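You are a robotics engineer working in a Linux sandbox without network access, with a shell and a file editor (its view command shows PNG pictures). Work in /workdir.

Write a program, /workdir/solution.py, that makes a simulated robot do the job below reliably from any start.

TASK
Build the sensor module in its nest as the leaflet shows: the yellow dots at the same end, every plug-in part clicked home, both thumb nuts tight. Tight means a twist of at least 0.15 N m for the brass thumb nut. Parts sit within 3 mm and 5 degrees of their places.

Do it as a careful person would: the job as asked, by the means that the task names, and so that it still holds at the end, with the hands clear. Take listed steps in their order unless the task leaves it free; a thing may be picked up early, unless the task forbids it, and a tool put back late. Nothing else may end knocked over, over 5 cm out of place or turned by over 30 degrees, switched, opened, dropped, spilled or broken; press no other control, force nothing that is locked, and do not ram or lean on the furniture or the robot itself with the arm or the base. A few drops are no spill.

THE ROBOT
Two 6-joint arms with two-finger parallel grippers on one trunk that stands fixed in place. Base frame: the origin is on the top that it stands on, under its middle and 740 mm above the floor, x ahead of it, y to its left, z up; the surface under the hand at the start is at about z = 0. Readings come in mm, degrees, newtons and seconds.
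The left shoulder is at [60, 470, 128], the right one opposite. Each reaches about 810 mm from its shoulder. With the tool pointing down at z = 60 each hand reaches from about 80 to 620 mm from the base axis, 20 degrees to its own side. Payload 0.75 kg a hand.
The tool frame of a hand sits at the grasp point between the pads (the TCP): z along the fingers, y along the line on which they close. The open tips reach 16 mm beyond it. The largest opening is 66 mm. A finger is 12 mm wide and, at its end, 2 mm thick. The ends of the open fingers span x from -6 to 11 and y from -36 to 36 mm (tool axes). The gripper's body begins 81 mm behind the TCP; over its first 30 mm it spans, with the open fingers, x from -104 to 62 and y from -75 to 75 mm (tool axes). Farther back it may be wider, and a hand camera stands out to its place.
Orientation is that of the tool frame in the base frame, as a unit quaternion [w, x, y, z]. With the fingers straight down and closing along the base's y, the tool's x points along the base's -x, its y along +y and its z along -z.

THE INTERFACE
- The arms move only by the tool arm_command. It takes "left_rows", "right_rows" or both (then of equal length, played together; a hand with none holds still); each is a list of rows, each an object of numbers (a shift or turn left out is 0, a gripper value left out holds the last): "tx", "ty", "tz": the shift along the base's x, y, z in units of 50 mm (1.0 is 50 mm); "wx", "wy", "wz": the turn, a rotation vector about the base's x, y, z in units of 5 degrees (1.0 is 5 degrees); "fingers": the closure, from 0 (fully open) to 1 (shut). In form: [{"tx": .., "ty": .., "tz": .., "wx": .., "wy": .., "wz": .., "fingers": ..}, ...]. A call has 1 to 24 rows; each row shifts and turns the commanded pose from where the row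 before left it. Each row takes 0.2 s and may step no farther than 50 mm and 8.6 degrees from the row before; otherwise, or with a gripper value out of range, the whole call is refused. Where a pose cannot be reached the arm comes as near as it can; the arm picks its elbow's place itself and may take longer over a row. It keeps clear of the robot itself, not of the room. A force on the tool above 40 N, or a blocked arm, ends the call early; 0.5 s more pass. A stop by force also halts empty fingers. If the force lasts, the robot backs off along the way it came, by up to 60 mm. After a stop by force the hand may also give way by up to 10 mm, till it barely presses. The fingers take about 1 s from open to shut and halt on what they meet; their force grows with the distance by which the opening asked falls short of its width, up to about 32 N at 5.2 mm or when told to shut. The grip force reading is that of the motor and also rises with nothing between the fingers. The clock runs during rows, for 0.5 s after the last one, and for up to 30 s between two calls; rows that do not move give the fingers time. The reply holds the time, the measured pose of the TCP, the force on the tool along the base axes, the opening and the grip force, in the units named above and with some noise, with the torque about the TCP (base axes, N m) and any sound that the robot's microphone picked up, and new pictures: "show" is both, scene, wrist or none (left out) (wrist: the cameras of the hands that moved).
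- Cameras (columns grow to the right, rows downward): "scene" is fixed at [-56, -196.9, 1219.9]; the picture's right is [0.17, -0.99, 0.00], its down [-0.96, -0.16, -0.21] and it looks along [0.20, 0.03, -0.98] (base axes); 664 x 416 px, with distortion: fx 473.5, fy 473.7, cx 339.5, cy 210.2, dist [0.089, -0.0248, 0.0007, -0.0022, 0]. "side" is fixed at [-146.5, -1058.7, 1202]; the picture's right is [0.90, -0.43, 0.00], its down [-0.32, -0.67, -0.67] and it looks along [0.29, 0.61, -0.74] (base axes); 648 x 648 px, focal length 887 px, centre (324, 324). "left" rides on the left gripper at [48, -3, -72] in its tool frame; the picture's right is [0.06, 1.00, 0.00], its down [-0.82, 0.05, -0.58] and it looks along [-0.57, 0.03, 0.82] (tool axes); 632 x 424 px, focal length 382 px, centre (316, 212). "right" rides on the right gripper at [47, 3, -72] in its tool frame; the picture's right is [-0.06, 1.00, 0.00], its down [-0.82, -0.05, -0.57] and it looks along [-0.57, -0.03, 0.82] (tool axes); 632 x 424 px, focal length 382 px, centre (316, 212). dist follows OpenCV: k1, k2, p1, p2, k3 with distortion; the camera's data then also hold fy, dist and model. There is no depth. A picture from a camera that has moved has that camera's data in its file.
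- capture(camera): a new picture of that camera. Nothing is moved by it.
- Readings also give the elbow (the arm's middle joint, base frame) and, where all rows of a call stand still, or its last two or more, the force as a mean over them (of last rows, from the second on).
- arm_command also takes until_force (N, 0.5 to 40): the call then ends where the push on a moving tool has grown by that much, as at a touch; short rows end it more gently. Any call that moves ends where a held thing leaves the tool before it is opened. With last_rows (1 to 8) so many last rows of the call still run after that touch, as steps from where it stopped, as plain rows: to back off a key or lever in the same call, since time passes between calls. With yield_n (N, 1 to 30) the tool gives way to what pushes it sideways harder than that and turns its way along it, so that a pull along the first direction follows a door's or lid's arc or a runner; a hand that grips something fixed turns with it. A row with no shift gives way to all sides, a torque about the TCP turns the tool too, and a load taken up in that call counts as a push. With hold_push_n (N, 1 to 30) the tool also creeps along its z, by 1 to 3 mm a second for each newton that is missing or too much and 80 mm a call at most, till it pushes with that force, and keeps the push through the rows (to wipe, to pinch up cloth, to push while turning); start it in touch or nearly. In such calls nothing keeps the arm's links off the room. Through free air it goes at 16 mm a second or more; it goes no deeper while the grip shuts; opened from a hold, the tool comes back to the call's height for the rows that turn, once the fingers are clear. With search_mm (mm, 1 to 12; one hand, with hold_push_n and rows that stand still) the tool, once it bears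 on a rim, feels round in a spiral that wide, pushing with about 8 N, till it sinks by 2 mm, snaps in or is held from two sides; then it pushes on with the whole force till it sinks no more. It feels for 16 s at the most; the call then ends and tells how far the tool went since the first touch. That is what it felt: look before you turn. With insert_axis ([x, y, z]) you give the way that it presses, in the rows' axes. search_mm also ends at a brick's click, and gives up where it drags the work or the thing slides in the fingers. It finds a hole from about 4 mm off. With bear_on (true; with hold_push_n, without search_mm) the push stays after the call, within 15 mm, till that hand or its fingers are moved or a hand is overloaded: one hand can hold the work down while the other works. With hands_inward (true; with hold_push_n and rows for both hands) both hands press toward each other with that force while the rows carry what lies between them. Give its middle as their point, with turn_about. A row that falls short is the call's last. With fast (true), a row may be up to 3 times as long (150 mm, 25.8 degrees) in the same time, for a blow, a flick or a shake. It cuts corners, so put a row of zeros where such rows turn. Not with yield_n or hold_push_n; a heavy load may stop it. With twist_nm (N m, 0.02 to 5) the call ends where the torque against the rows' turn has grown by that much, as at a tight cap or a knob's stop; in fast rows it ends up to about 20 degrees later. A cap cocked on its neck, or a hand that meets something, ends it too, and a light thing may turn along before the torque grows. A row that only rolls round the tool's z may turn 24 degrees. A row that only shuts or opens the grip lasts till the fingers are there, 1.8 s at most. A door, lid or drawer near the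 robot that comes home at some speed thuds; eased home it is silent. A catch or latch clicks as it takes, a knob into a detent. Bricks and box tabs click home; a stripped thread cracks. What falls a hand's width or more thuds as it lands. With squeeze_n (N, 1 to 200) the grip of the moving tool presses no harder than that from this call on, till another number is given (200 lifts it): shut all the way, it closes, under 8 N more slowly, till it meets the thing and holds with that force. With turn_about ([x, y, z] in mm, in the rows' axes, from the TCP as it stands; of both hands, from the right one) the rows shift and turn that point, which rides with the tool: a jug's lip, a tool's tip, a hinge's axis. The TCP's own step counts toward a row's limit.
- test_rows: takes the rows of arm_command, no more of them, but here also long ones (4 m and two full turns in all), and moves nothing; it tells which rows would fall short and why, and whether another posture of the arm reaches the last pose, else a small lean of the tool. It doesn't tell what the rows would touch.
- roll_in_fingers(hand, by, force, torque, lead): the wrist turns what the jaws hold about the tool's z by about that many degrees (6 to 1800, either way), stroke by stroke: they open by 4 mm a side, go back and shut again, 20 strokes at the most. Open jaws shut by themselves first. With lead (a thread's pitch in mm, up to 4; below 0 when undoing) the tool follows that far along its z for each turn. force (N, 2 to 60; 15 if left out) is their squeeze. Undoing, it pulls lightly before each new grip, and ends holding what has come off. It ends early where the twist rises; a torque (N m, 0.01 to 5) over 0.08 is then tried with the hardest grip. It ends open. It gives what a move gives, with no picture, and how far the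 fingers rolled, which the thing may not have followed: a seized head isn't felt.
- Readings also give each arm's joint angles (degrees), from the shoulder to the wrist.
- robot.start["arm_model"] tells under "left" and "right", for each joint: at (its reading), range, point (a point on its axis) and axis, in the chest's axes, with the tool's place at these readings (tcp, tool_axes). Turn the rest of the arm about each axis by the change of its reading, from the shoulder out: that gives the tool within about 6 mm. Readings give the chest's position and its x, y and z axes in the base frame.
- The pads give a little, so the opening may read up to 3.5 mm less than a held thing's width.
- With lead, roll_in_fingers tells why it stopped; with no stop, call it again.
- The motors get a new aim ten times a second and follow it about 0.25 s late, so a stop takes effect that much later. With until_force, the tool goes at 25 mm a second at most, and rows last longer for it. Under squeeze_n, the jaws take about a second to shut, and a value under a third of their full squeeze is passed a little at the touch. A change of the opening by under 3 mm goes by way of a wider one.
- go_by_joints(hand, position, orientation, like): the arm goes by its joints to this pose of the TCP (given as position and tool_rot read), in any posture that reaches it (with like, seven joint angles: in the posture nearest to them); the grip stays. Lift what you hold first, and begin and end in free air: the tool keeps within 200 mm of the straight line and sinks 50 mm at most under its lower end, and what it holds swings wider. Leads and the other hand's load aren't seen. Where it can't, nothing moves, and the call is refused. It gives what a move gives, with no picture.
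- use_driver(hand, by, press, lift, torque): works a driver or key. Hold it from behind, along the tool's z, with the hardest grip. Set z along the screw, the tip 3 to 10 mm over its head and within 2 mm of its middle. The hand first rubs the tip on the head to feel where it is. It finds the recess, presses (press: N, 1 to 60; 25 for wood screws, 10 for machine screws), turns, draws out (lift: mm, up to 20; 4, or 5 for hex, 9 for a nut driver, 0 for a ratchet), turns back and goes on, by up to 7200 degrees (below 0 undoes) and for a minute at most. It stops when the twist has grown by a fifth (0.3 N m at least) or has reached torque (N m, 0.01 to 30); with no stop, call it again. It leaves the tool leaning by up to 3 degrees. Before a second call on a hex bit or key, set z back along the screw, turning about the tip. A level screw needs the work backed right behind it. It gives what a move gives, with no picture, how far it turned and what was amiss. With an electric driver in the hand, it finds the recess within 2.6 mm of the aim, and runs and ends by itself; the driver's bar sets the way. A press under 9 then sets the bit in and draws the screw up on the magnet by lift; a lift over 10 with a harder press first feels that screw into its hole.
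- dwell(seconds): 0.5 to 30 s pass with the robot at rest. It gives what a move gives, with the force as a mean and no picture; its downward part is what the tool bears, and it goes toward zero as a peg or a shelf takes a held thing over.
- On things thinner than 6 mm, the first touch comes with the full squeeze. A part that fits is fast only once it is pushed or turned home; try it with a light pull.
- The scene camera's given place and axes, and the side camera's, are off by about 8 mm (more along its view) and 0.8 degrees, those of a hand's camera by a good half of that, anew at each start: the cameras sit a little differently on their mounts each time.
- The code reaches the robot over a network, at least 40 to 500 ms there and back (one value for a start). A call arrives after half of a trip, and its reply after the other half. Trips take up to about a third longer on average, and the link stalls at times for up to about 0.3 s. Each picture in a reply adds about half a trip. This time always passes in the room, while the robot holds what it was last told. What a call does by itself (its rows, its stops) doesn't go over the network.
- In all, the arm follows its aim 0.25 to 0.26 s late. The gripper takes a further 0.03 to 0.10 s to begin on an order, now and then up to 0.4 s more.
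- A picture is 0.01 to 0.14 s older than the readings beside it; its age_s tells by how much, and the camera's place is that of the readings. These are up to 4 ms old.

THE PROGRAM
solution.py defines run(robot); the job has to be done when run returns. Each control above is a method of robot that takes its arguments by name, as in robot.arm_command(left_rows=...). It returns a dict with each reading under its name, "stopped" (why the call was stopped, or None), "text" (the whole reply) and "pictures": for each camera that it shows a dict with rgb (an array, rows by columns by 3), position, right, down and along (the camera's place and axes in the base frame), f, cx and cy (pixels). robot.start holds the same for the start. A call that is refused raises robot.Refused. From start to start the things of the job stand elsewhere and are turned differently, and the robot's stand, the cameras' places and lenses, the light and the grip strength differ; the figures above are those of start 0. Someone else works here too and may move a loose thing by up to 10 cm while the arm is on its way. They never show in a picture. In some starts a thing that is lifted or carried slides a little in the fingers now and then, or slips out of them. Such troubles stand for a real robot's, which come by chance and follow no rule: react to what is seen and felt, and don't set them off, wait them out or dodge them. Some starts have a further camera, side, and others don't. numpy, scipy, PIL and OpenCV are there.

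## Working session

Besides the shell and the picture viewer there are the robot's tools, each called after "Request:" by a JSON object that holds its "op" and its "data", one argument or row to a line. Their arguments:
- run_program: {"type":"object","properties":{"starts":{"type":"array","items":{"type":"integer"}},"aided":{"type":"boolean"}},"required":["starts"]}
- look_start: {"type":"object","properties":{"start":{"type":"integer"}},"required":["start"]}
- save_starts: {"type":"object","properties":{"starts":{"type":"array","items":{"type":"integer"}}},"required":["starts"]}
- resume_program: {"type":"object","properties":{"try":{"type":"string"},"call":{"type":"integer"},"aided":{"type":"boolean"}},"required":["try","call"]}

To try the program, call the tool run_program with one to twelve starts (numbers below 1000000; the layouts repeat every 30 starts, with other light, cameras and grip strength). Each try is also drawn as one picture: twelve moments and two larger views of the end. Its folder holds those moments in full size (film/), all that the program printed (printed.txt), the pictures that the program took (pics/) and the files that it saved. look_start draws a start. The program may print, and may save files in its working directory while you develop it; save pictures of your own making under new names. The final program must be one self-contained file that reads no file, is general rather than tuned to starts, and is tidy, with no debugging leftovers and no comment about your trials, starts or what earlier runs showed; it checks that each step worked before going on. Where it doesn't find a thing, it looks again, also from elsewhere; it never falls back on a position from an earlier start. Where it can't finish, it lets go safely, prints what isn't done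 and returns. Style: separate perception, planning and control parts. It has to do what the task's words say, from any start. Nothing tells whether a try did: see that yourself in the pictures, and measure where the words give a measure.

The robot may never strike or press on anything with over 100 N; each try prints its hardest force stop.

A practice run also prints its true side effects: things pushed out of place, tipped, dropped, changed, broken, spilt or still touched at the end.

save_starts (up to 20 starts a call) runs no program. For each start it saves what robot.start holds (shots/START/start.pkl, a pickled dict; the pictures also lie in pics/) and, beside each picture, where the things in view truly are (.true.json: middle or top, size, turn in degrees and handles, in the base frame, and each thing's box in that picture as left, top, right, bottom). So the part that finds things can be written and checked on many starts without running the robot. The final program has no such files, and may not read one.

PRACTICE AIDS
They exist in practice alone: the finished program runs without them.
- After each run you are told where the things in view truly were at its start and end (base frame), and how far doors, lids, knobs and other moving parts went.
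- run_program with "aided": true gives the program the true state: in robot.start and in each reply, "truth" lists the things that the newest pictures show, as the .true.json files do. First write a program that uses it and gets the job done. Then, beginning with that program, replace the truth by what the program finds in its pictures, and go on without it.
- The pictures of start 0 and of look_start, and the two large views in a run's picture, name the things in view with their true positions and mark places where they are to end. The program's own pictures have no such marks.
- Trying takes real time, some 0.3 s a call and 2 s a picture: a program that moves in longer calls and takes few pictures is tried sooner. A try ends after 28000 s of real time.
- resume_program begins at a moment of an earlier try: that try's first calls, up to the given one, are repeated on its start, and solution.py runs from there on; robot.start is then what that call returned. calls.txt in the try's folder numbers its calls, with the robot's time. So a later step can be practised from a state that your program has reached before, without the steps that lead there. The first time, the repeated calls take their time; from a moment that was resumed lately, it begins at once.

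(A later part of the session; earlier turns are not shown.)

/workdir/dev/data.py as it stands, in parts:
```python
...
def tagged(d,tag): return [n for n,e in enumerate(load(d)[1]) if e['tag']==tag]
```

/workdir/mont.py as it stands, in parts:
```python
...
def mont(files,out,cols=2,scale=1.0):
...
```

```bash
cd /workdir; cat src/c1_fit.py src/c2_hand.py src/d_kinematics.py
```

```text
# =============================================================================
# Perception: fitting a solid's outline to the edges in a picture
# =============================================================================

class View:
    """A pinhole picture with the camera's pose; `hidden` marks what the fingers cover."""

    def __init__(self, rgb, frame, focal, centre):
        self.rgb, self.frame, self.focal = rgb, frame, focal
        self.centre = np.asarray(centre, float) - 0.5
        self.smooth = cv2.GaussianBlur(rgb.astype(np.float32), (0, 0), 0.7)
        self.hidden = np.zeros(rgb.shape[:2], bool)

    @property
    def eye(self):
        return self.frame[:3, 3]

    def depth(self, points):
        return (np.asarray(points, float) - self.eye) @ self.frame[:3, 2]

    def project(self, points):
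        local = (np.asarray(points, float) - self.eye) @ self.frame[:3, :3]
        return local[..., :2] / np.maximum(local[..., 2:], 1.0) * self.focal + self.centre

    def rays(self, pixels):
        """The directions of sight, scaled to unit depth."""
        flat = (np.asarray(pixels, float) - self.centre) / self.focal
        return np.concatenate([flat, np.ones_like(flat[..., :1])], -1) @ self.frame[:3, :3].T

    def at_height(self, pixels, height):
        rays = self.rays(pixels)
        return self.eye + rays * ((height - self.eye[2]) / np.minimum(rays[..., 2:], -1e-3))

    def sees(self, pixels, border=3):
        rows, columns = self.hidden.shape
        u, v = np.moveaxis(np.round(pixels).astype(int), -1, 0)
        inside = (u >= border) & (u < columns - border) & (v >= border) & (v < rows - border)
        return inside & ~self.hidden[v.clip(0, rows - 1), u.clip(0, columns - 1)]

    def colours(self, pixels):
        maps = np.asarray(pixels, np.float32).reshape(-1, pixels.shape[-2], 2)
        values = cv2.remap(self.smooth, maps, None, cv2.INTER_LINEAR, borderMode=cv2.BORDER_REPLICATE)
        return values.reshape(*pixels.shape[:-1], 3)


def cast(things, eye, rays):
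    """Depth, shaded colour, gloss and thing number of what each ray meets first."""
    depth = np.full(len(rays), np.inf)
    colour = np.tile(np.array(BENCH, float), (len(rays), 1))
    gloss = np.zeros(len(rays), bool)
    owner = np.full(len(rays), -1)
    for number, (solid, frame) in enumerate(things):
        hit, piece, normal = solid.cast(apply(inverse(frame), eye), rays @ frame[:3, :3])
        nearer = hit < depth
        shade = 0.6 + 0.4 * (normal[nearer] @ frame[2, :3]).clip(0, 1)
        depth[nearer], owner[nearer] = hit[nearer], number
        colour[nearer] = solid.colour[piece[nearer]] * shade[:, None]
        gloss[nearer] = solid.gloss[piece[nearer]]
    return depth, colour, gloss, owner


def contrast(after, before):
    """A colour step as brightness and (weighted) hue terms that don't depend on the lighting."""
    step = np.log((after + 20) / (before + 20))
    brightness = step.mean(-1, keepdims=True)
    return np.concatenate([brightness, 2.5 * (step - brightness)], -1)


@dataclass
class Outline:
    """Points on a thing's visible edges, with the colour step expected across each."""
    points: np.ndarray
    pixels: np.ndarray
    normals: np.ndarray
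    steps: np.ndarray
    gloss: np.ndarray
    pieces: np.ndarray


def image_normals(view, points, tangents):
    along = unit(view.project(points + 0.1 * tangents) - view.project(points))
    return along[:, ::-1] * [1, -1]


def outline(view, solid, frame, others=(), spacing=5.0):
    """The edges of a solid that should show in the view, with the other things around it."""
    eye = apply(inverse(frame), view.eye)
    points, tangents, pieces = solid.edges(eye, spacing / view.focal)
    world = apply(frame, points)
    pixels = view.project(world)
    keep = view.sees(pixels) & (view.depth(world) > 20)
    points, pieces, world, pixels = points[keep], pieces[keep], world[keep], pixels[keep]
    normals = image_normals(view, world, tangents[keep] @ frame[:3, :3].T)
    things = [(solid, frame), *others]
    probes = np.concatenate([pixels, pixels + 1.5 * normals, pixels - 1.5 * normals])
    depth, colour, gloss, _ = cast(things, view.eye, view.rays(probes))
    colour, gloss = colour.reshape(3, -1, 3), gloss.reshape(3, -1)
    steps = contrast(colour[1], colour[2])
    gloss = gloss[1] | gloss[2]
    steps[gloss, 0] *= 0.3
    keep = (depth[:len(pixels)] > view.depth(world) - 0.3) & (np.linalg.norm(steps, axis=1) > 0.2)
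    return Outline(points[keep], pixels[keep], normals[keep], steps[keep], gloss[keep], pieces[keep])


def edge_candidates(view, line, reach, count=4):
    """For each outline point, the offsets of the best matching edges across it and their quality."""
    offsets = np.arange(-reach - 3, reach + 4)
    tangents = line.normals[:, None, ::-1] * [-1, 1]
    across = line.pixels[:, None] + offsets[:, None] * line.normals[:, None]
    profile = sum(view.colours(across + aside * tangents) for aside in (-1.5, 0, 1.5)) / 3
    trust = np.ones_like(line.steps)
    trust[line.gloss, 0] = 0.3
    size = np.linalg.norm(line.steps, axis=1, keepdims=True)
    way = line.steps / size
    channel = way[:, :1] * trust[:, :1] / 3 + 2.5 * way[:, 1:]
    signal = np.einsum("nsc,nc->ns", profile, channel / (profile.mean(1) + 20))
    slope = signal[:, 2:] - signal[:, :-2]
    before, at, after = slope[:, 1:-3], slope[:, 2:-2], slope[:, 3:-1]
    steps = contrast(profile[:, 5:-1], profile[:, 1:-5]) * trust[:, None]
    matched = np.einsum("nsc,nc->ns", steps, way).clip(0)
    quality = (matched / (0.6 * size)).clip(0, 1) * (matched / (np.linalg.norm(steps, axis=2) + 0.03)) ** 2
    quality *= (at >= before) & (at > after) & view.sees(across[:, 3:-3])
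    quality *= np.sqrt((at / (at.max(1, keepdims=True) + 1e-6)).clip(0, 1) * 0.8 + 0.2)
    place = offsets[3:-3] + (0.5 * (before - after) / np.minimum(before - 2 * at + after, -1e-6)).clip(-1, 1)
    best = np.argsort(-quality, axis=1)[:, :count]
    return np.take_along_axis(place, best, 1), np.take_along_axis(quality, best, 1)


@dataclass
class Fit:
    """A fitted pose, the share of its outline that the picture confirms, and how well it is known."""
    frame: np.ndarray
    support: float = 0.0
    count: int = 0
    information: np.ndarray = field(default_factory=lambda: np.zeros((6, 6)))


def align(view, trace, frame, spread, pivot, reaches):
    """Moves a pose until the outline that `trace` gives for it lies on the picture's edges.

    `spread` tells how far the pose may be off, as shifts and turns in the frame `pivot`.
    """
    twist, prior = np.zeros(6), np.diag(1 / np.square(np.asarray(spread, float)))
    local = inverse(pivot) @ frame
    fit = Fit(frame)
    for reach in reaches:
        line = trace(pivot @ twist_pose(twist) @ local, max(4.0, reach / 2))
        if len(line.points) < 8:
            return Fit(frame)
        places, quality = edge_candidates(view, line, reach)
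        points = apply(local, line.points)

        def offsets(at):
            return ((view.project(apply(pivot @ twist_pose(at), points)) - line.pixels) * line.normals).sum(1)

        jacobian = np.stack([offsets(twist + 0.01 * axis) - offsets(twist) for axis in np.eye(6)], 1) / 0.01
        for width in np.geomspace(reach / 1.5, max(0.8, reach / 6), 7):
            misses = places - offsets(twist)[:, None]
            weights = quality ** 2 * np.exp(-0.5 * (misses / width) ** 2)
            weights /= weights.sum(1, keepdims=True) + 0.15
            weights /= 4 * max(width, 1.0) ** 2
            information = jacobian.T * weights.sum(1) @ jacobian
            twist = twist + np.linalg.solve(information + prior, jacobian.T @ (weights * misses).sum(1) - prior @ twist)
        near = np.exp(-0.5 * ((places - offsets(twist)[:, None]) / 1.3) ** 2)
        fit = Fit(pivot @ twist_pose(twist) @ local, float((quality * near).max(1).mean()), len(points), information)
    return fit


def fit_solid(view, solid, frame, spread, pivot=None, others=(), reaches=(12, 6, 4)):
    if pivot is None:
        pivot = pose(apply(frame, solid.middle))
    return align(view, lambda at, spacing: outline(view, solid, at, others, spacing), frame, spread, pivot, reaches)


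def search(view, line, reach, turns=(0,)):
    """The swing about the eye that brings an outline, up to `reach` pixels off, onto the picture."""
    if len(line.points) < 8:
        return np.eye(4)
    shrink = 3
    span = reach // shrink + 1
    small = cv2.resize(view.smooth, None, fx=1 / shrink, fy=1 / shrink, interpolation=cv2.INTER_AREA)
    small = contrast(cv2.GaussianBlur(small, (0, 0), 0.8), 0.0)
    slopes = 3 * np.concatenate(np.gradient(small, axis=(1, 0)), 2)
    slopes[cv2.resize(view.hidden.astype(np.uint8), slopes.shape[1::-1]) > 0] = 0
    pad = 2 * span + 20
    slopes = np.pad(slopes, ((pad, pad), (pad, pad), (0, 0)))
    chosen = slice(None, None, len(line.points) // 250 + 1)
    steps = line.steps[chosen] / (line.steps[chosen] ** 2).sum(1, keepdims=True)
    middle = line.pixels.mean(0)
    best = -1.0, np.zeros(2), 0.0
    for angle in turns:
        spin = turn(Z * angle)[:2, :2]
        cells = np.round(((line.pixels[chosen] - middle) @ spin.T + middle - 1) / shrink).astype(int) + pad
        score = np.zeros((2 * span + 1, 2 * span + 1), np.float32)
        for (u, v), normal, step in zip(cells, line.normals[chosen] @ spin.T, steps):
            window = slopes[v - span:v + span + 1, u - span:u + span + 1]
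            if window.shape[:2] == score.shape:
                score += (window @ np.outer(normal, step).ravel().astype(np.float32)).clip(0, 0.7)
        if score.max() > best[0]:
            best = score.max(), (np.array(np.unravel_index(score.argmax(), score.shape))[::-1] - span) * shrink, angle
    was, now = unit(view.rays(middle)), unit(view.rays(middle + best[1]))
    swing = turn(unit(np.cross(was, now)) * angle_between(was, now)) @ turn(was * best[2])
    return pose(view.eye, swing) @ pose(-view.eye)
# =============================================================================
# Perception: the fingers in the hand camera's picture
# =============================================================================

TIP = 16.0
TIP_SPAN = (-1.75, 8.04)
PAD_X = sum(TIP_SPAN) / 2


def finger_corners(width, side, back):
    """The corners of a finger's cross section, `back` mm behind its tip, in the tool frame."""
    far, near = TIP_SPAN[0] - 0.366 * back, TIP_SPAN[1] + 0.2 * back
    inner, outer = width / 2 - 0.12 + 0.102 * back, width / 2 + 2.02 + 0.437 * back
    return np.array([[x, side * y, TIP - back] for x in (far, near) for y in (inner, outer)])


def finger_outline(view, frame, width):
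    points, tangents = [], []
    for side in (1, -1):
        tip, base = finger_corners(width, side, 0), finger_corners(width, side, 50)
        for begin, end, shares in ((base[0], tip[0], np.linspace(0, 0.97, 36)),
                                   (tip[0], tip[2], np.linspace(0.15, 0.85, 10)),
                                   (tip[3], base[3], np.linspace(0.03, 0.7, 30))):
            points.append(begin + shares[:, None] * (end - begin))
            tangents.append(np.tile(side * unit(end - begin), (len(shares), 1)))
    points, tangents = np.concatenate(points), np.concatenate(tangents)
    pixels = view.project(apply(frame, points))
    normals = image_normals(view, apply(frame, points), tangents @ frame[:3, :3].T)
    keep = view.sees(pixels, 6)
    steps = np.tile(contrast(np.array(BENCH, float), np.array([30.0, 32, 36])) * [1, 0.3, 0.3, 0.3], (keep.sum(), 1))
    return Outline(points[keep], pixels[keep], normals[keep], steps, np.zeros(keep.sum(), bool), None)


def fit_mount(view, width, doubt=1.0):
    """The camera's true pose in the tool frame, from the fingers' outline in a view given in that frame."""
    spread = doubt * np.array([4, 3, 4, 0.3, 0.3, 0.3])
    fit = align(view, lambda at, _: finger_outline(view, at, width), np.eye(4), spread,
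                pose(view.eye), (40, 20, 8, 4) if doubt >= 1 else (8, 4))
    fit.frame = inverse(fit.frame) @ view.frame
    return fit


def hide_fingers(view, tool, width, margin=3):
    mask = np.zeros(view.hidden.shape, np.uint8)
    for side in (1, -1):
        near, far = finger_corners(width, side, 0), finger_corners(width, side, 66)
        knuckle = [[x, side * (width / 2 + y), z] for x in (20, 33.5) for y in (5, 34) for z in (-36, -52)]
        for corners in (np.vstack([near, far]), np.vstack([knuckle, far])):
            pixels = view.project(apply(tool, corners)).clip(-5000, 5000)
            cv2.fillConvexPoly(mask, cv2.convexHull(np.round(pixels).astype(np.int32)), 1)
    view.hidden = cv2.dilate(mask, np.ones((2 * margin + 1, 2 * margin + 1), np.uint8)) > 0
# =============================================================================
# Planning: the arm's kinematics
# =============================================================================

JOINTS = [0, 1, 3, 4, 5, 6]


class Kinematics:
    """One arm as its motors read it: waist, shoulder, elbow and a roll-pitch-roll wrist."""

    def __init__(self, start, side):
        model = start["arm_model"][side]
        points = np.array(model["point"])[JOINTS]
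        at = np.array(model["at"])[JOINTS]
        way = float(np.sign(model["axis"][0][2]))
        self.signs = np.array([way, 1, 1, way, 1, way])
        self.shoulder = points[1] + np.round(start["chest position"])
        upper = points[2] - points[1]
        self.upper = norm(upper)
        self.crank = float(np.degrees(np.arcsin(
            upper @ turn(Z * way * at[0])[:, 0] / self.upper))) - at[1]
        self.fore = norm(points[4] - points[2])
        self.hand = norm(np.array(model["tcp"]) - points[4])
        self.limits = np.array(model["range"])[JOINTS] + [3.0, -3.0]
        self.limits[2] = 12.0, 146.0
        self.limits[4, 0] = 14.0

    def chain(self, joints):
        """The elbow's and the wrist's place, the joints' axes and the tool's pose."""
        q = np.asarray(joints) * self.signs
        waist = turn(Z * q[0])
        elbow = self.shoulder + self.upper * (waist @ turn(Y * (q[1] + self.crank))[:, 2])
        fore = waist @ turn(Y * (q[1] + q[2]))
        wrist = elbow + self.fore * fore[:, 2]
        rolled = fore @ turn(Z * q[3])
        rotation = rolled @ turn(Y * q[4]) @ turn(Z * q[5])
        axes = np.array([Z, waist[:, 1], waist[:, 1], fore[:, 2], rolled[:, 1], rotation[:, 2]])
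        tool = pose(wrist + self.hand * rotation[:, 2], rotation)
        return elbow, wrist, axes * self.signs[:, None], tool

    def forward(self, joints):
        return self.chain(joints)[3]

    def jacobian(self, joints):
        """The tool's shift (mm) and turn (degrees) for a degree at each joint."""
        elbow, wrist, axes, tool = self.chain(joints)
        levers = tool[:3, 3] - np.array([self.shoulder, self.shoulder, elbow, wrist, wrist, wrist])
        return np.vstack([np.radians(np.cross(axes, levers)).T, axes.T])

    def solve(self, tool, slack=0.0):
        """The elbow-up joint angles for a pose, or None if it lies out of reach."""
        wrist = tool[:3, 3] - self.hand * tool[:3, 2] - self.shoulder
        cosine = (wrist @ wrist - self.upper ** 2 - self.fore ** 2) / (2 * self.upper * self.fore)
        if abs(cosine) > 1:
            return None
        bend = np.arccos(cosine)
        lean = np.arctan2(np.hypot(wrist[0], wrist[1]), wrist[2]) - np.arctan2(
            self.fore * np.sin(bend), self.upper + self.fore * cosine)
        waist = heading(wrist)
        rest = (turn(Z * waist) @ turn(Y * np.degrees(lean + bend))).T @ tool[:3, :3]
        joints = self.signs * [
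            waist, np.degrees(lean) - self.crank, np.degrees(bend) + self.crank,
            heading(rest[:, 2]), angle_between(rest[:, 2], Z), heading([-rest[2, 0], rest[2, 1]])]
        return joints if self.room(joints) >= -slack else None

    def room(self, joints):
        """How far the nearest joint is from its limit."""
        return float(min((joints - self.limits[:, 0]).min(), (self.limits[:, 1] - joints).min()))
```

```bash
cd /workdir; cat dev/lib.py dev/data.py dev/bundle.py dev/ctl0.py dev/exp_data.py dev/t4.py mont.py truth.py
```

```text
import sys,glob,pickle,time
sys.path.insert(0,'/workdir');sys.path.insert(0,'/workdir/dev')
for _f in sorted(glob.glob('/workdir/src/*.py')): exec(compile(open(_f).read(),_f,'exec'))
from data import *
from mont import mont
np.set_printoptions(suppress=True,linewidth=200,precision=2)
def qR(q): return Rotation.from_quat(np.roll(q,-1)).as_matrix()
def camframe(p): return pose(p['position'],Rotation.from_matrix(np.array([p['right'],p['down'],p['along']]).T).as_matrix())
def toolpose(o,side): return pose(o[side+'_position'],qR(o[side+'_tool_rot']))
def draw(view,lines,scale=2,crop=None,flip=True):
    im=cv2.resize(np.ascontiguousarray(view.rgb[...,::-1]),None,fx=scale,fy=scale,interpolation=cv2.INTER_CUBIC)
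    for k,px in enumerate(lines):
        for u,v in (px+.5)*scale-.5: cv2.circle(im,(int(round(u*4)),int(round(v*4))),4,[(255,0,255),(0,255,255),(0,0,255)][k%3],-1,cv2.LINE_AA,2)
    if crop:
        c=np.concatenate(lines).mean(0)*scale if len(crop)==2 else np.array(crop[2:])*scale
        x=int(np.clip(c[0]-crop[0]/2,0,im.shape[1]-crop[0]));y=int(np.clip(c[1]-crop[1]/2,0,im.shape[0]-crop[1]));im=im[y:y+crop[1],x:x+crop[0]]
    return np.ascontiguousarray(im[::-1,::-1]) if flip else im
import pickle,numpy as np
_c={}
def load(d):
    if d not in _c: _c[d]=pickle.load(open(f'/workdir/runs/{d}/log.pkl','rb'))
    return _c[d]
def pic(d,n):
    e=load(d)[1][n];return e['o']['pictures'][e['side']]
def tagged(d,tag): return [n for n,e in enumerate(load(d)[1]) if e['tag']==tag]
from lib import *
_m={}
def mount(d,side):
    if (d,side) not in _m:
        st,log=load(d);best=None
        for o in [st]+[e['o'] for e in log if e['side']==side and e['tag']][:12:2]:
            if side not in o.get('pictures',{}): continue
            p=o['pictures'][side];M=inverse(toolpose(o,side))@camframe(p)
            f=fit_mount(View(p['rgb'],M,p['f'],(p['cx'],p['cy'])),o[side+'_width'])
            if best is None or f.support>best[0].support: best=(f,M)
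        _m[d,side]=(best[0].frame,best[1])
    return _m[d,side]
def view(d,n):
    e=load(d)[1][n];s=e['side'];p=pic(d,n);M,M0=mount(d,s)
    tool=camframe(p)@inverse(M0);v=View(p['rgb'],tool@M,p['f'],(p['cx'],p['cy']));hide_fingers(v,tool,e['o'][s+'_width']);v.tool=tool;v.q=np.array(e['o'][s+'_joint angles'])[JOINTS];v.side=s;v.d=d;v.n=n
    return v
def locate(v,solid,frame,others=(),reach=70,turns=(-8,-6,-4,-2,0,2,4,6,8),sp=(15,15,15,5,5,5)):
    frame=search(v,outline(v,solid,frame,others,7),reach,turns)@frame
    return fit_solid(v,solid,frame,sp,others=others,reaches=(14,8,5,4))
def bundle(make,th,free,obs,reaches=(10,8,6,5,4,4,3,3),sp=(15,15,15,5,5,5),prior=2.0):
    """obs: list of [view, frame]"""
    th=dict(th);th0=dict(th);sp=np.array(sp,float)
    for reach in reaches:
        S=Solid(make(**th));Sk=[Solid(make(**{**th,k:th[k]+.01})) for k in free]
        H=np.eye(len(free))/prior**2;b=np.array([th0[k]-th[k] for k in free])/prior**2;keep=[];rs=[]
        for ob in obs:
            v,F=ob[:2];l=outline(v,S,F,ob[2] if len(ob)>2 else (),3)
            pl,q=edge_candidates(v,l,reach);j=(q*np.exp(-.5*(pl/(reach/2))**2)).argmax(1);r=pl[np.arange(len(j)),j];q=q[np.arange(len(j)),j]
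            u=(l.points-S.centre[l.pieces])/S.half[l.pieces];piv=pose(apply(F,S.middle))
            off=lambda F,P:((v.project(apply(F,P))-l.pixels)*l.normals).sum(1)
            A=np.stack([off(piv@twist_pose(.01*e)@inverse(piv)@F,l.points) for e in np.eye(6)],1)/.01
            B=np.stack([off(F,s.centre[l.pieces]+u*s.half[l.pieces]) for s in Sk],1)/.01
            W=q**2/(1+(r/(reach/4))**2)**2*.25;rs.append(np.median(abs(r[q>.3])))
            Haa=A.T*W@A+np.diag(1/sp**2);Hab=A.T*W@B;ba=A.T@(W*r)
            H+=B.T*W@B-Hab.T@np.linalg.solve(Haa,Hab);b+=B.T@(W*r)-Hab.T@np.linalg.solve(Haa,ba);keep.append((Haa,Hab,ba,piv))
        d=np.linalg.solve(H,b)
        for k,x in zip(free,d): th[k]+=x
        for ob,(Haa,Hab,ba,piv) in zip(obs,keep): ob[1]=piv@twist_pose(np.linalg.solve(Haa,ba-Hab@d))@inverse(piv)@ob[1]
    sd=np.sqrt(np.diag(np.linalg.inv(H)))
    print('res',np.round([np.median(rs),max(rs)],2),' '.join(f'{k}={th[k]:.2f}({s:.2f})' for k,s in zip(free,sd)))
    return th
import pickle,time
class Arm:
    HALF=np.array([.25,1.25,.5,.3,.4,.3])
    def __init__(s,robot,side,log):
        s.r=robot;s.side=side;s.log=log;s.k=Kinematics(robot.start,side)
        s.read(robot.start)
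        s.cmd=s.tool.copy();s.qc=s.q.copy();s.bias=np.array([0,-.55,0,0,0,0.]);s.half=s.HALF.copy()
    def read(s,o):
        s.o=o;q=np.array(o[s.side+'_joint angles'])[JOINTS]
        J=s.k.jacobian(q)[:3];s.q=q+J.T@np.linalg.solve(J@J.T+3*np.eye(3),np.array(o[s.side+'_position'])-s.k.forward(q)[:3,3])
        s.tool=s.k.forward(s.q)
    def send(s,qc,still=0,tag='',fingers=None,nmin=1,want=None,show='none',**kw):
        n=nmin
        while True:
            P=[s.cmd]+[s.k.forward(s.qc+(qc-s.qc)*i/n) for i in range(1,n+1)]
            D=[difference(b,a) for a,b in zip(P,P[1:])]
            if all(norm(d[:3])<45 and norm(d[3:])<8.3 for d in D): break
            n+=1
        rows=[dict(zip(['tx','ty','tz','wx','wy','wz'],map(float,d/[50,50,50,5,5,5]))) for d in D]+[dict(tx=0)]*still
        if fingers is not None: rows[0]['fingers']=fingers
        q0=s.q
        for i in range(0,len(rows),24):
            o=s.r.arm_command(**{s.side+'_rows':rows[i:i+24]},show=show if i+24>=len(rows) else 'none',**kw)
            if 'out of reach' in o['text']: print('REACH',tag,o['text'])
        s.cmd=P[-1];s.qc=np.array(qc);s.read(o)
        s.log.append(dict(side=s.side,tag=tag,qc=s.qc,q0=q0,q=s.q,want=want,bias=s.bias.copy(),o=o,n=n))
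        return o
    def step(s,q,**kw):
        d=q-s.q;way=np.where(abs(d)>.03,np.sign(d),0);q0=s.q
        qc=np.where(way!=0,q+s.bias+way*s.half,np.clip(s.qc,s.q+s.bias-.7*s.half,s.q+s.bias+.7*s.half))
        o=s.send(qc,want=q,**kw)
        s.bias+=np.where(way!=0,q-s.q,0)*.8
        return o
    def go(s,T,its=1,**kw):
        q=s.k.solve(T)
        if q is None: print('no ik',kw.get('tag'),T[:3,3]);return None
        for i in range(its): o=s.step(q,**(kw if i==its-1 else dict(tag=kw.get('tag',''))))
        return o
CAM={'left':(np.array([48,-3,-72.]),np.array([-.57,.03,.82])),'right':(np.array([47,3,-72.]),np.array([-.57,-.03,.82]))}
def look(A,target,dist,yaw,pitch,roll=0,low=55,**kw):
    R=tool_down(yaw,pitch,roll);c,a=CAM[A.side]
    # aim a little below the picture's middle, between the finger tips
    a=unit(a+np.array([.1,0,.07]))
    T=pose(np.array(target)-R@(c+a*dist),R)
    if T[2,3]<low: print('low',target,dist,yaw,pitch,T[2,3]);return
    q=A.k.solve(T)
    if q is None: print('noik',target,dist,yaw,pitch);return
    if abs(q-A.q).max()>25:
        up=A.k.solve(shifted(A.tool,[0,0,50]));up2=A.k.solve(shifted(T,[0,0,50]))
        if up is not None and A.tool[2,3]<130: A.send(up+A.bias)
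        if up2 is not None and T[2,3]<130: A.send(up2+A.bias)
    A.send(q+A.bias+np.sign(q-A.q)*A.half,show='wrist',**kw)
def run(robot):
    log=[]
    L=Arm(robot,'left',log);R=Arm(robot,'right',log)
    for A in (L,R): A.half=np.array([.12,.75,.33,.1,.14,.08])
    th={}
    for t in robot.start['truth']: th.setdefault(t['name'],[]).append(t)
    b=th['circuit board'][0];c=th['clear cover'][0];red=np.array(th['red sensor card'][0]['centre'])
    nest=red+[20,-250,0]
    for name in ('terminal plug','relay','blade fuse','brass thumb nut','spacer'):
        for t in th[name][:2]:
            p=t['centre']
            if p[1]<0: continue
            y0=heading(np.array(p)-L.k.shoulder)
            for d,y,pi in [(150,0,-25),(165,-60,5),(165,60,5)]: look(L,p,d,y0+y,pi,tag=name,low=58)
    for t,d,y,p in [([60,75,-10],300,0,-25),([30,75,-10],190,0,-20),([0,50,0],175,-60,5),([0,50,0],175,-100,5),([0,0,0],175,-90,10)]:
        look(L,red+t,d,y,p,tag='tray',low=75)
    for t,d,y,p in [([0,110,0],190,0,-20),([0,110,0],180,-90,0),([0,40,0],260,-90,-5),([0,110,0],190,-135,10),([0,60,0],260,-45,-10),([0,100,0],200,0,20)]:
        look(L,nest+t,d,y,p,tag='nest',low=75)
    L.go(pose([300,400,200],tool_down()))
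    for t,d,y,p in [([0,-110,0],190,0,-20),([0,-110,0],180,90,0),([0,-40,0],260,90,-5),([0,-110,0],190,135,10),([0,-60,0],260,45,-10),([0,-100,0],200,0,20)]:
        look(R,nest+t,d,y,p,tag='nest',low=75)
    p=np.array(b['centre']);e=turn(Z*b['yaw'])[:,0];y0=wrapped(b['yaw']+90-60,180)+60
    for t,d,y,pi in [(0,230,0,-25),(50,150,0,-25),(-50,150,0,-25),(0,200,0,5),(40,170,-50,0),(-40,170,50,0),(0,200,-80,0),(0,200,80,0)]:
        look(R,p+t*e,d,y0+y,pi,tag='board')
    p=np.array(c['centre']);e=turn(Z*c['yaw'])[:,0];y0=wrapped(c['yaw']+90-20,180)+20
    for t,d,y,pi in [(0,330,0,-15),(120,200,0,-20),(-120,200,0,-20),(110,220,0,10),(-110,220,0,10),(-100,240,-70,0),(100,240,70,0),(-100,240,70,0)]:
        look(R,p+t*e,d,y0+y,pi,tag='cover',low=100)
    pickle.dump((robot.start,log),open('log.pkl','wb'))
from bundle import *
GREY=(140,152,152);BLACK=(38,38,40)
def make(pl=344,pw=102,pt=4,bx=163,by=42,bd=8,bh=7,sx=123,sy=28,sl=37,sw=12,st=14,ex=155,el=12,ew=32,top=25,hl=198,hw=58,earl=296,earw=42,dx=-111,dd=16,gl=196,gw=56,gi=2.5,px=83,py=15,pd=4,ph=24,tx=134,td=6.5,tz=21):
    P=[box(pl,pw,0,pt,(200,200,203),gloss=True),box(hl,hw,pt,top,GREY),box(earl,earw,pt,top-.01,GREY),cylinder(dd,top,top+.05,(225,185,35),dx),
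       box(gl,gw,top,top+.05,(55,55,55)),box(gl-2*gi,gw-2*gi,top,top+.1,GREY)]
    for a in (-1,1):
        P+=[box(el,ew,pt,st,BLACK,a*ex),cylinder(td,top,top+tz,(70,75,80),a*tx)]
        for b in (-1,1): P+=[cylinder(bd,pt,bh,BLACK,a*bx,b*by),box(sl,sw,pt,st,BLACK,a*sx,b*sy),cylinder(pd,top,top+ph,(75,85,90),a*px,b*py)]
    P+=[box(16,16,7,22,(190,190,190),x,-37,gloss=True,traced=False) for x in (45,76)]
    return P
import inspect
th={k:p.default for k,p in inspect.signature(make).parameters.items()}
S=Solid(make());obs=[]
for d,c in (('009_start7',(260,100,-90)),('006_start5',(260,0,-90))):
    for n in tagged(d,'nest'):
        v=view(d,n);t=time.time();f=locate(v,S,flat_pose(c[0],c[1],0,c[2]));print(n,round(f.support,2),f.count,round(time.time()-t,1),end='; ')
        if f.support>.2 and f.count>150: obs.append([v,f.frame])
print()
th=bundle(make,th,[k for k in th if k not in('pl',)and k!='px'and k!='py' or k=='pl' and 0],obs)
pickle.dump((th,[(o[0].d,o[0].n,o[1]) for o in obs]),open('nest.pkl','wb'))
S=Solid(make(**th))
mont([draw(o[0],[outline(o[0],S,o[1]).pixels],1.2) for o in obs[:12:2]],'/workdir/pics/a.png',2,1)
import sys,cv2,numpy as np,os
def mont(files,out,cols=2,scale=1.0):
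    ims=[cv2.imread(f) if isinstance(f,str) else f for f in files]
    ims=[cv2.resize(i,None,fx=scale,fy=scale,interpolation=cv2.INTER_AREA if scale<1 else cv2.INTER_CUBIC) for i in ims]
    H=max(i.shape[0] for i in ims);W=max(i.shape[1] for i in ims)
    rows=(len(ims)+cols-1)//cols
    c=np.zeros((H*rows,W*cols,3),np.uint8)
    for j,im in enumerate(ims):
        y,x=(j//cols)*H,(j%cols)*W
        c[y:y+im.shape[0],x:x+im.shape[1]]=im
        if isinstance(files[j],str): cv2.putText(c,os.path.basename(files[j])[:-4],(x+4,y+14),0,0.45,(0,255,255),1)
    cv2.imwrite(out,c)
if __name__=='__main__':
    mont(sys.argv[4:],sys.argv[1],int(sys.argv[2]),float(sys.argv[3]))
import json,glob
def truth(i):
    out=[]
    for c in ['scene','side','left','right']:
        try: d=json.load(open(f'/workdir/shots/{i}/pics/000_{c}.true.json'))
        except Exception: continue
        for t in d['things']:
            if not any(o['name']==t['name'] and o['centre']==t['centre'] for o in out): out.append(t)
    return out
if __name__=='__main__':
    for i in range(30):
        T=truth(i)
        print('start',i,len(T))
        s=''
        for t in sorted(T,key=lambda t:t['name']):
            c=t['centre']
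            s+=f" {t['name'].split()[0][:4]}{t['name'].split()[-1][:3]}({c[0]:.0f},{c[1]:.0f},{c[2]:.0f} y{t['yaw']:.0f} t{t['tilt']})"
        print(s)
```

View /workdir/start0/pics/000_scene.png

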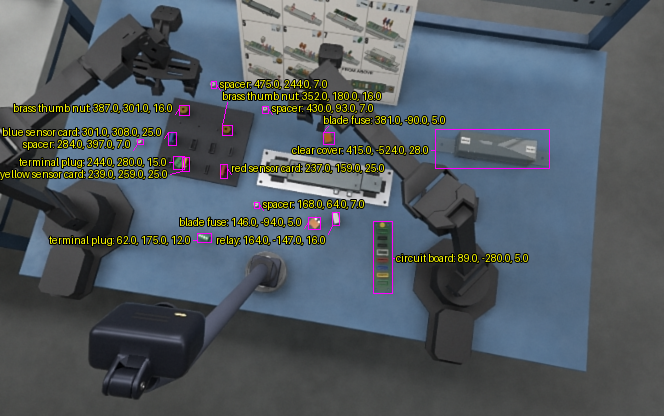

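View /workdir/pics/a.png

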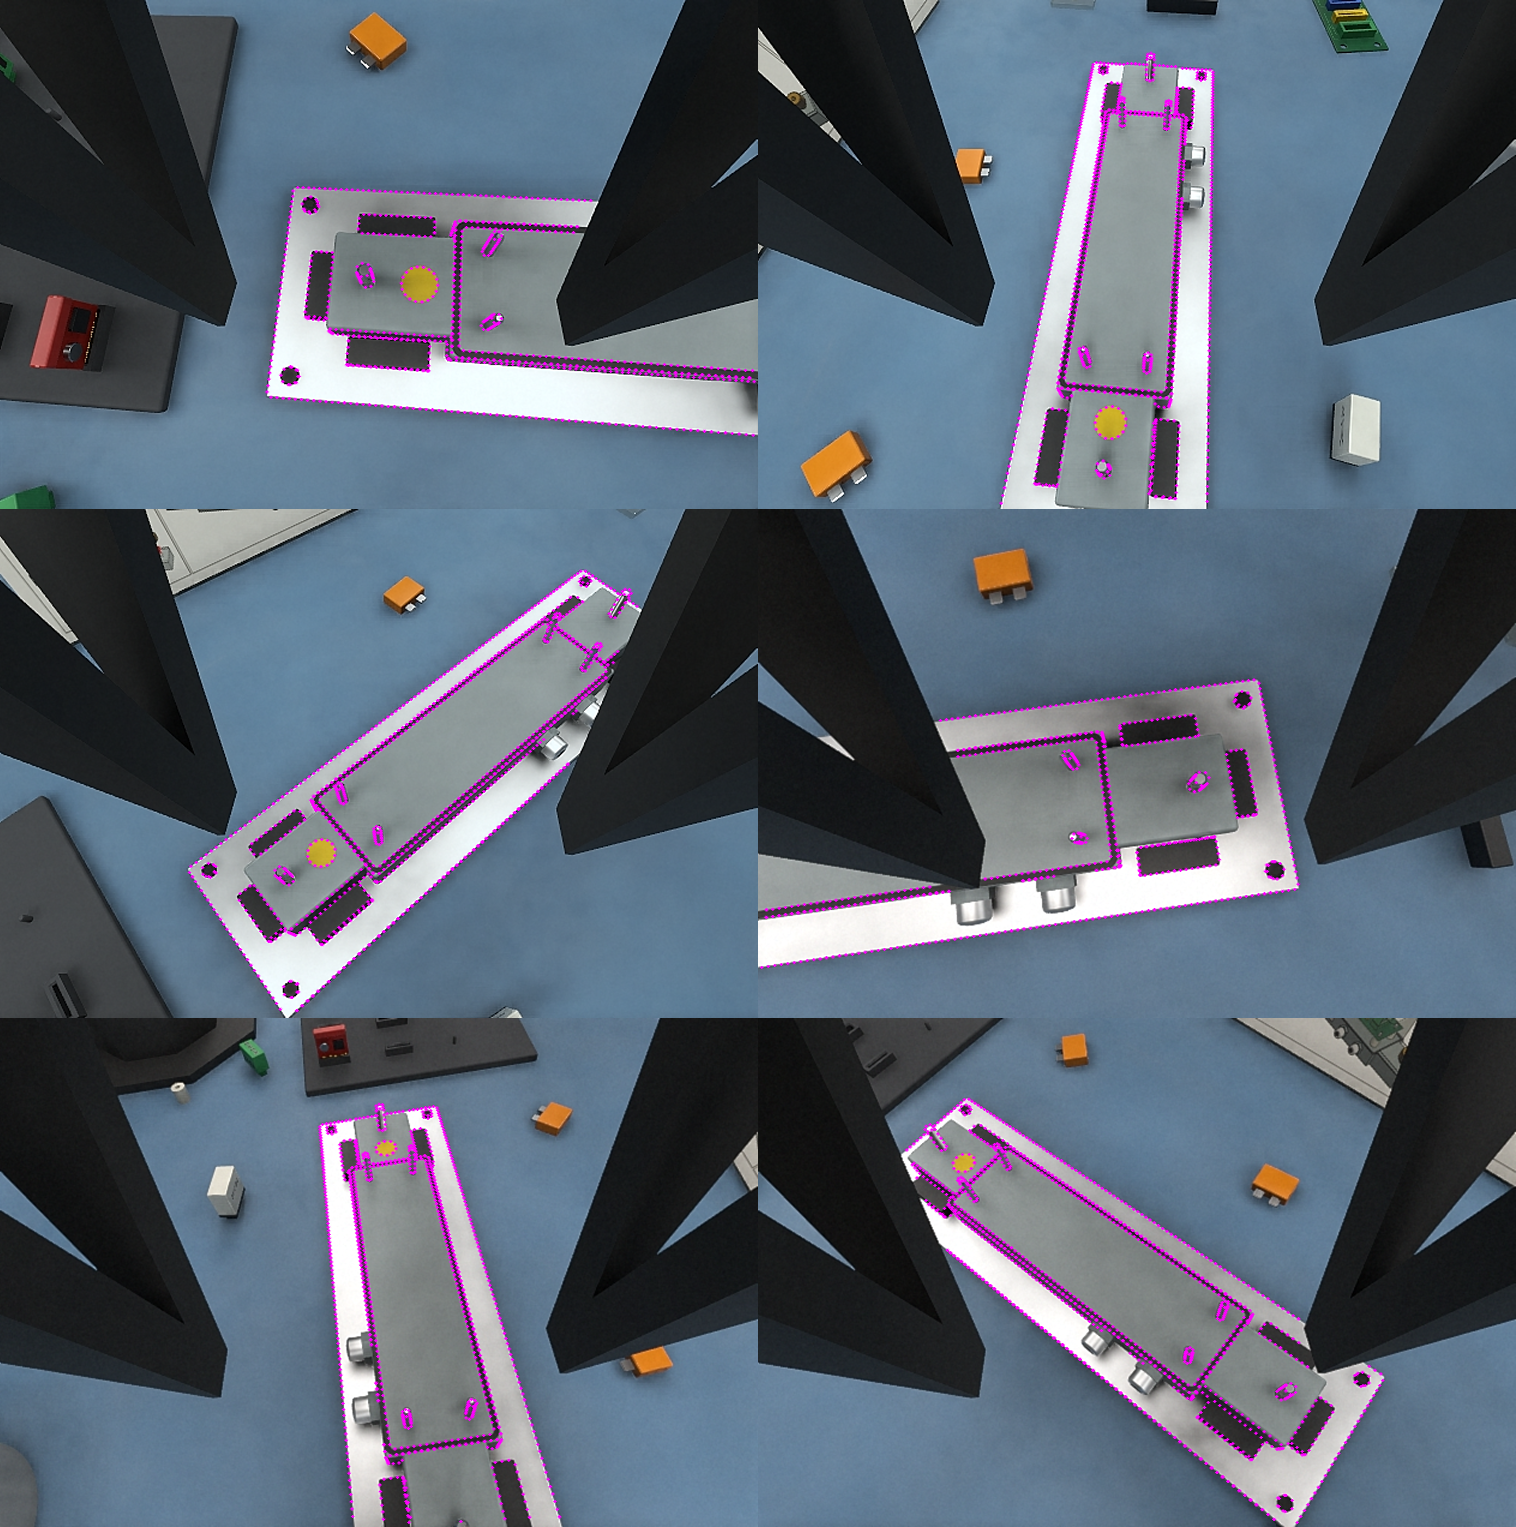

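```bash
cd /workdir; cat shots/7/pics/000_scene.true.json | head -c 2500; echo; ls runs/009_start7 runs/009_start7/pics | head -30; ls pics | head -50
```

```text
{"time_s": 0.0, "things": [{"name": "circuit board", "centre": [107.0, -205.0, 5.0], "size": [180.0, 46.0, 9.0], "yaw": 100.0, "tilt": 0, "foot_top_z": [0.0, 9.0], "box": [288, 302, 372, 382]}, {"name": "clear cover", "centre": [348.0, -303.0, 28.0], "size": [296.0, 58.0, 55.0], "yaw": -91.0, "tilt": 0, "foot_top_z": [0.0, 55.0], "box": [450, 298, 543, 396]}, {"name": "spacer", "centre": [158.0, 641.0, 7.0], "size": [12.0, 11.0, 14.0], "yaw": -118.0, "tilt": 0, "foot_top_z": [0.0, 14.0], "box": [204, 121, 209, 128]}, {"name": "spacer", "centre": [95.0, 346.0, 7.0], "size": [12.0, 11.0, 14.0], "yaw": -66.0, "tilt": 0, "foot_top_z": [0.0, 14.0], "box": [216, 178, 222, 185]}, {"name": "spacer", "centre": [231.0, 583.0, 7.0], "size": [12.0, 11.0, 14.0], "yaw": -100.0, "tilt": 0, "foot_top_z": [0.0, 14.0], "box": [235, 124, 240, 131]}, {"name": "spacer", "centre": [294.0, 564.0, 7.0], "size": [12.0, 11.0, 14.0], "yaw": -123.0, "tilt": 0, "foot_top_z": [0.0, 14.0], "box": [257, 122, 262, 128]}, {"name": "terminal plug", "centre": [366.0, 439.0, 20.0], "size": [13.0, 28.0, 23.0], "yaw": -88.0, "tilt": 0, "foot_top_z": [8.0, 31.0], "box": [295, 128, 307, 139]}, {"name": "blade fuse", "centre": [405.0, 242.0, 5.0], "size": [9.0, 26.0, 25.0], "yaw": -43.0, "tilt": 90, "foot_top_z": [0.0, 9.0], "box": [343, 165, 354, 173]}, {"name": "blade fuse", "centre": [390.0, 42.0, 5.0], "size": [9.0, 26.0, 25.0], "yaw": 5.0, "tilt": 90, "foot_top_z": [0.0, 9.0], "box": [379, 206, 393, 217]}, {"name": "relay", "centre": [150.0, 202.0, 16.0], "size": [14.0, 28.0, 31.0], "yaw": -10.0, "tilt": 0, "foot_top_z": [0.0, 31.0], "box": [257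, 194, 267, 211]}, {"name": "red sensor card", "centre": [240.0, 355.0, 25.0], "size": [7.0, 28.0, 31.0], "yaw": -90.0, "tilt": 0, "foot_top_z": [9.0, 40.0], "box": [265, 152, 276, 164]}, {"name": "blue sensor card", "centre": [300.0, 505.0, 25.0], "size": [7.0, 28.0, 31.0], "yaw": -90.0, "tilt": 0, "foot_top_z": [9.0, 40.0], "box": [264, 122, 274, 132]}, {"name": "yellow sensor card", "centre": [240.0, 455.0, 25.0], "size": [7.0, 28.0, 31.0], "yaw": -90.0, "tilt": 0, "foot_top_z": [9.0, 40.0], "box": [250, 135, 262, 146]}, {"name": "terminal plug", "centre": [165.0, 278.0, 12.0], "size": [13.0, 28.0, 23.0], "yaw": 29.0, "tilt": 0, "foot_top_z": [0.0, 23.0], "box": [250, 180, 263, 192]}, {"name": "brass thumb nut", "centre": [396.0, 475.0, 16.0], "size": [24.0, 24.0, 16.0], "yaw": -90.0, "tilt": 0, "foot_top_z": [8.0, 24.0], "box": [300, 123, 309, 130]
runs/009_start7:
calls.txt
film
film.png
log.pkl
pics
printed.txt
solution.py

runs/009_start7/pics:
000_left.json
000_left.png
000_right.json
000_right.png
000_scene.json
000_scene.png
000_side.json
000_side.png
002_left.json
002_left.png
006_left.json
006_left.png
010_left.json
010_left.png
014_left.json
014_left.png
017_left.json
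017_left.png
021_left.json
021_left.png
a.png
b.png
scenes0.png
scenes12.png
scenes18.png
scenes24.png
scenes6.png
```

```bash
cd /workdir/dev; cat > t5.py <<'E'
from bundle import *
ims=[]
for d in ('009_start7','009_start25'):
    for n in tagged(d,'board')[:4]: ims.append(np.ascontiguousarray(pic(d,n)['rgb'][::-1,::-1,::-1]))
mont(ims[:6],'/workdir/pics/a.png',2,1.25)
E
python t5.py
```

```text
(no output)
```

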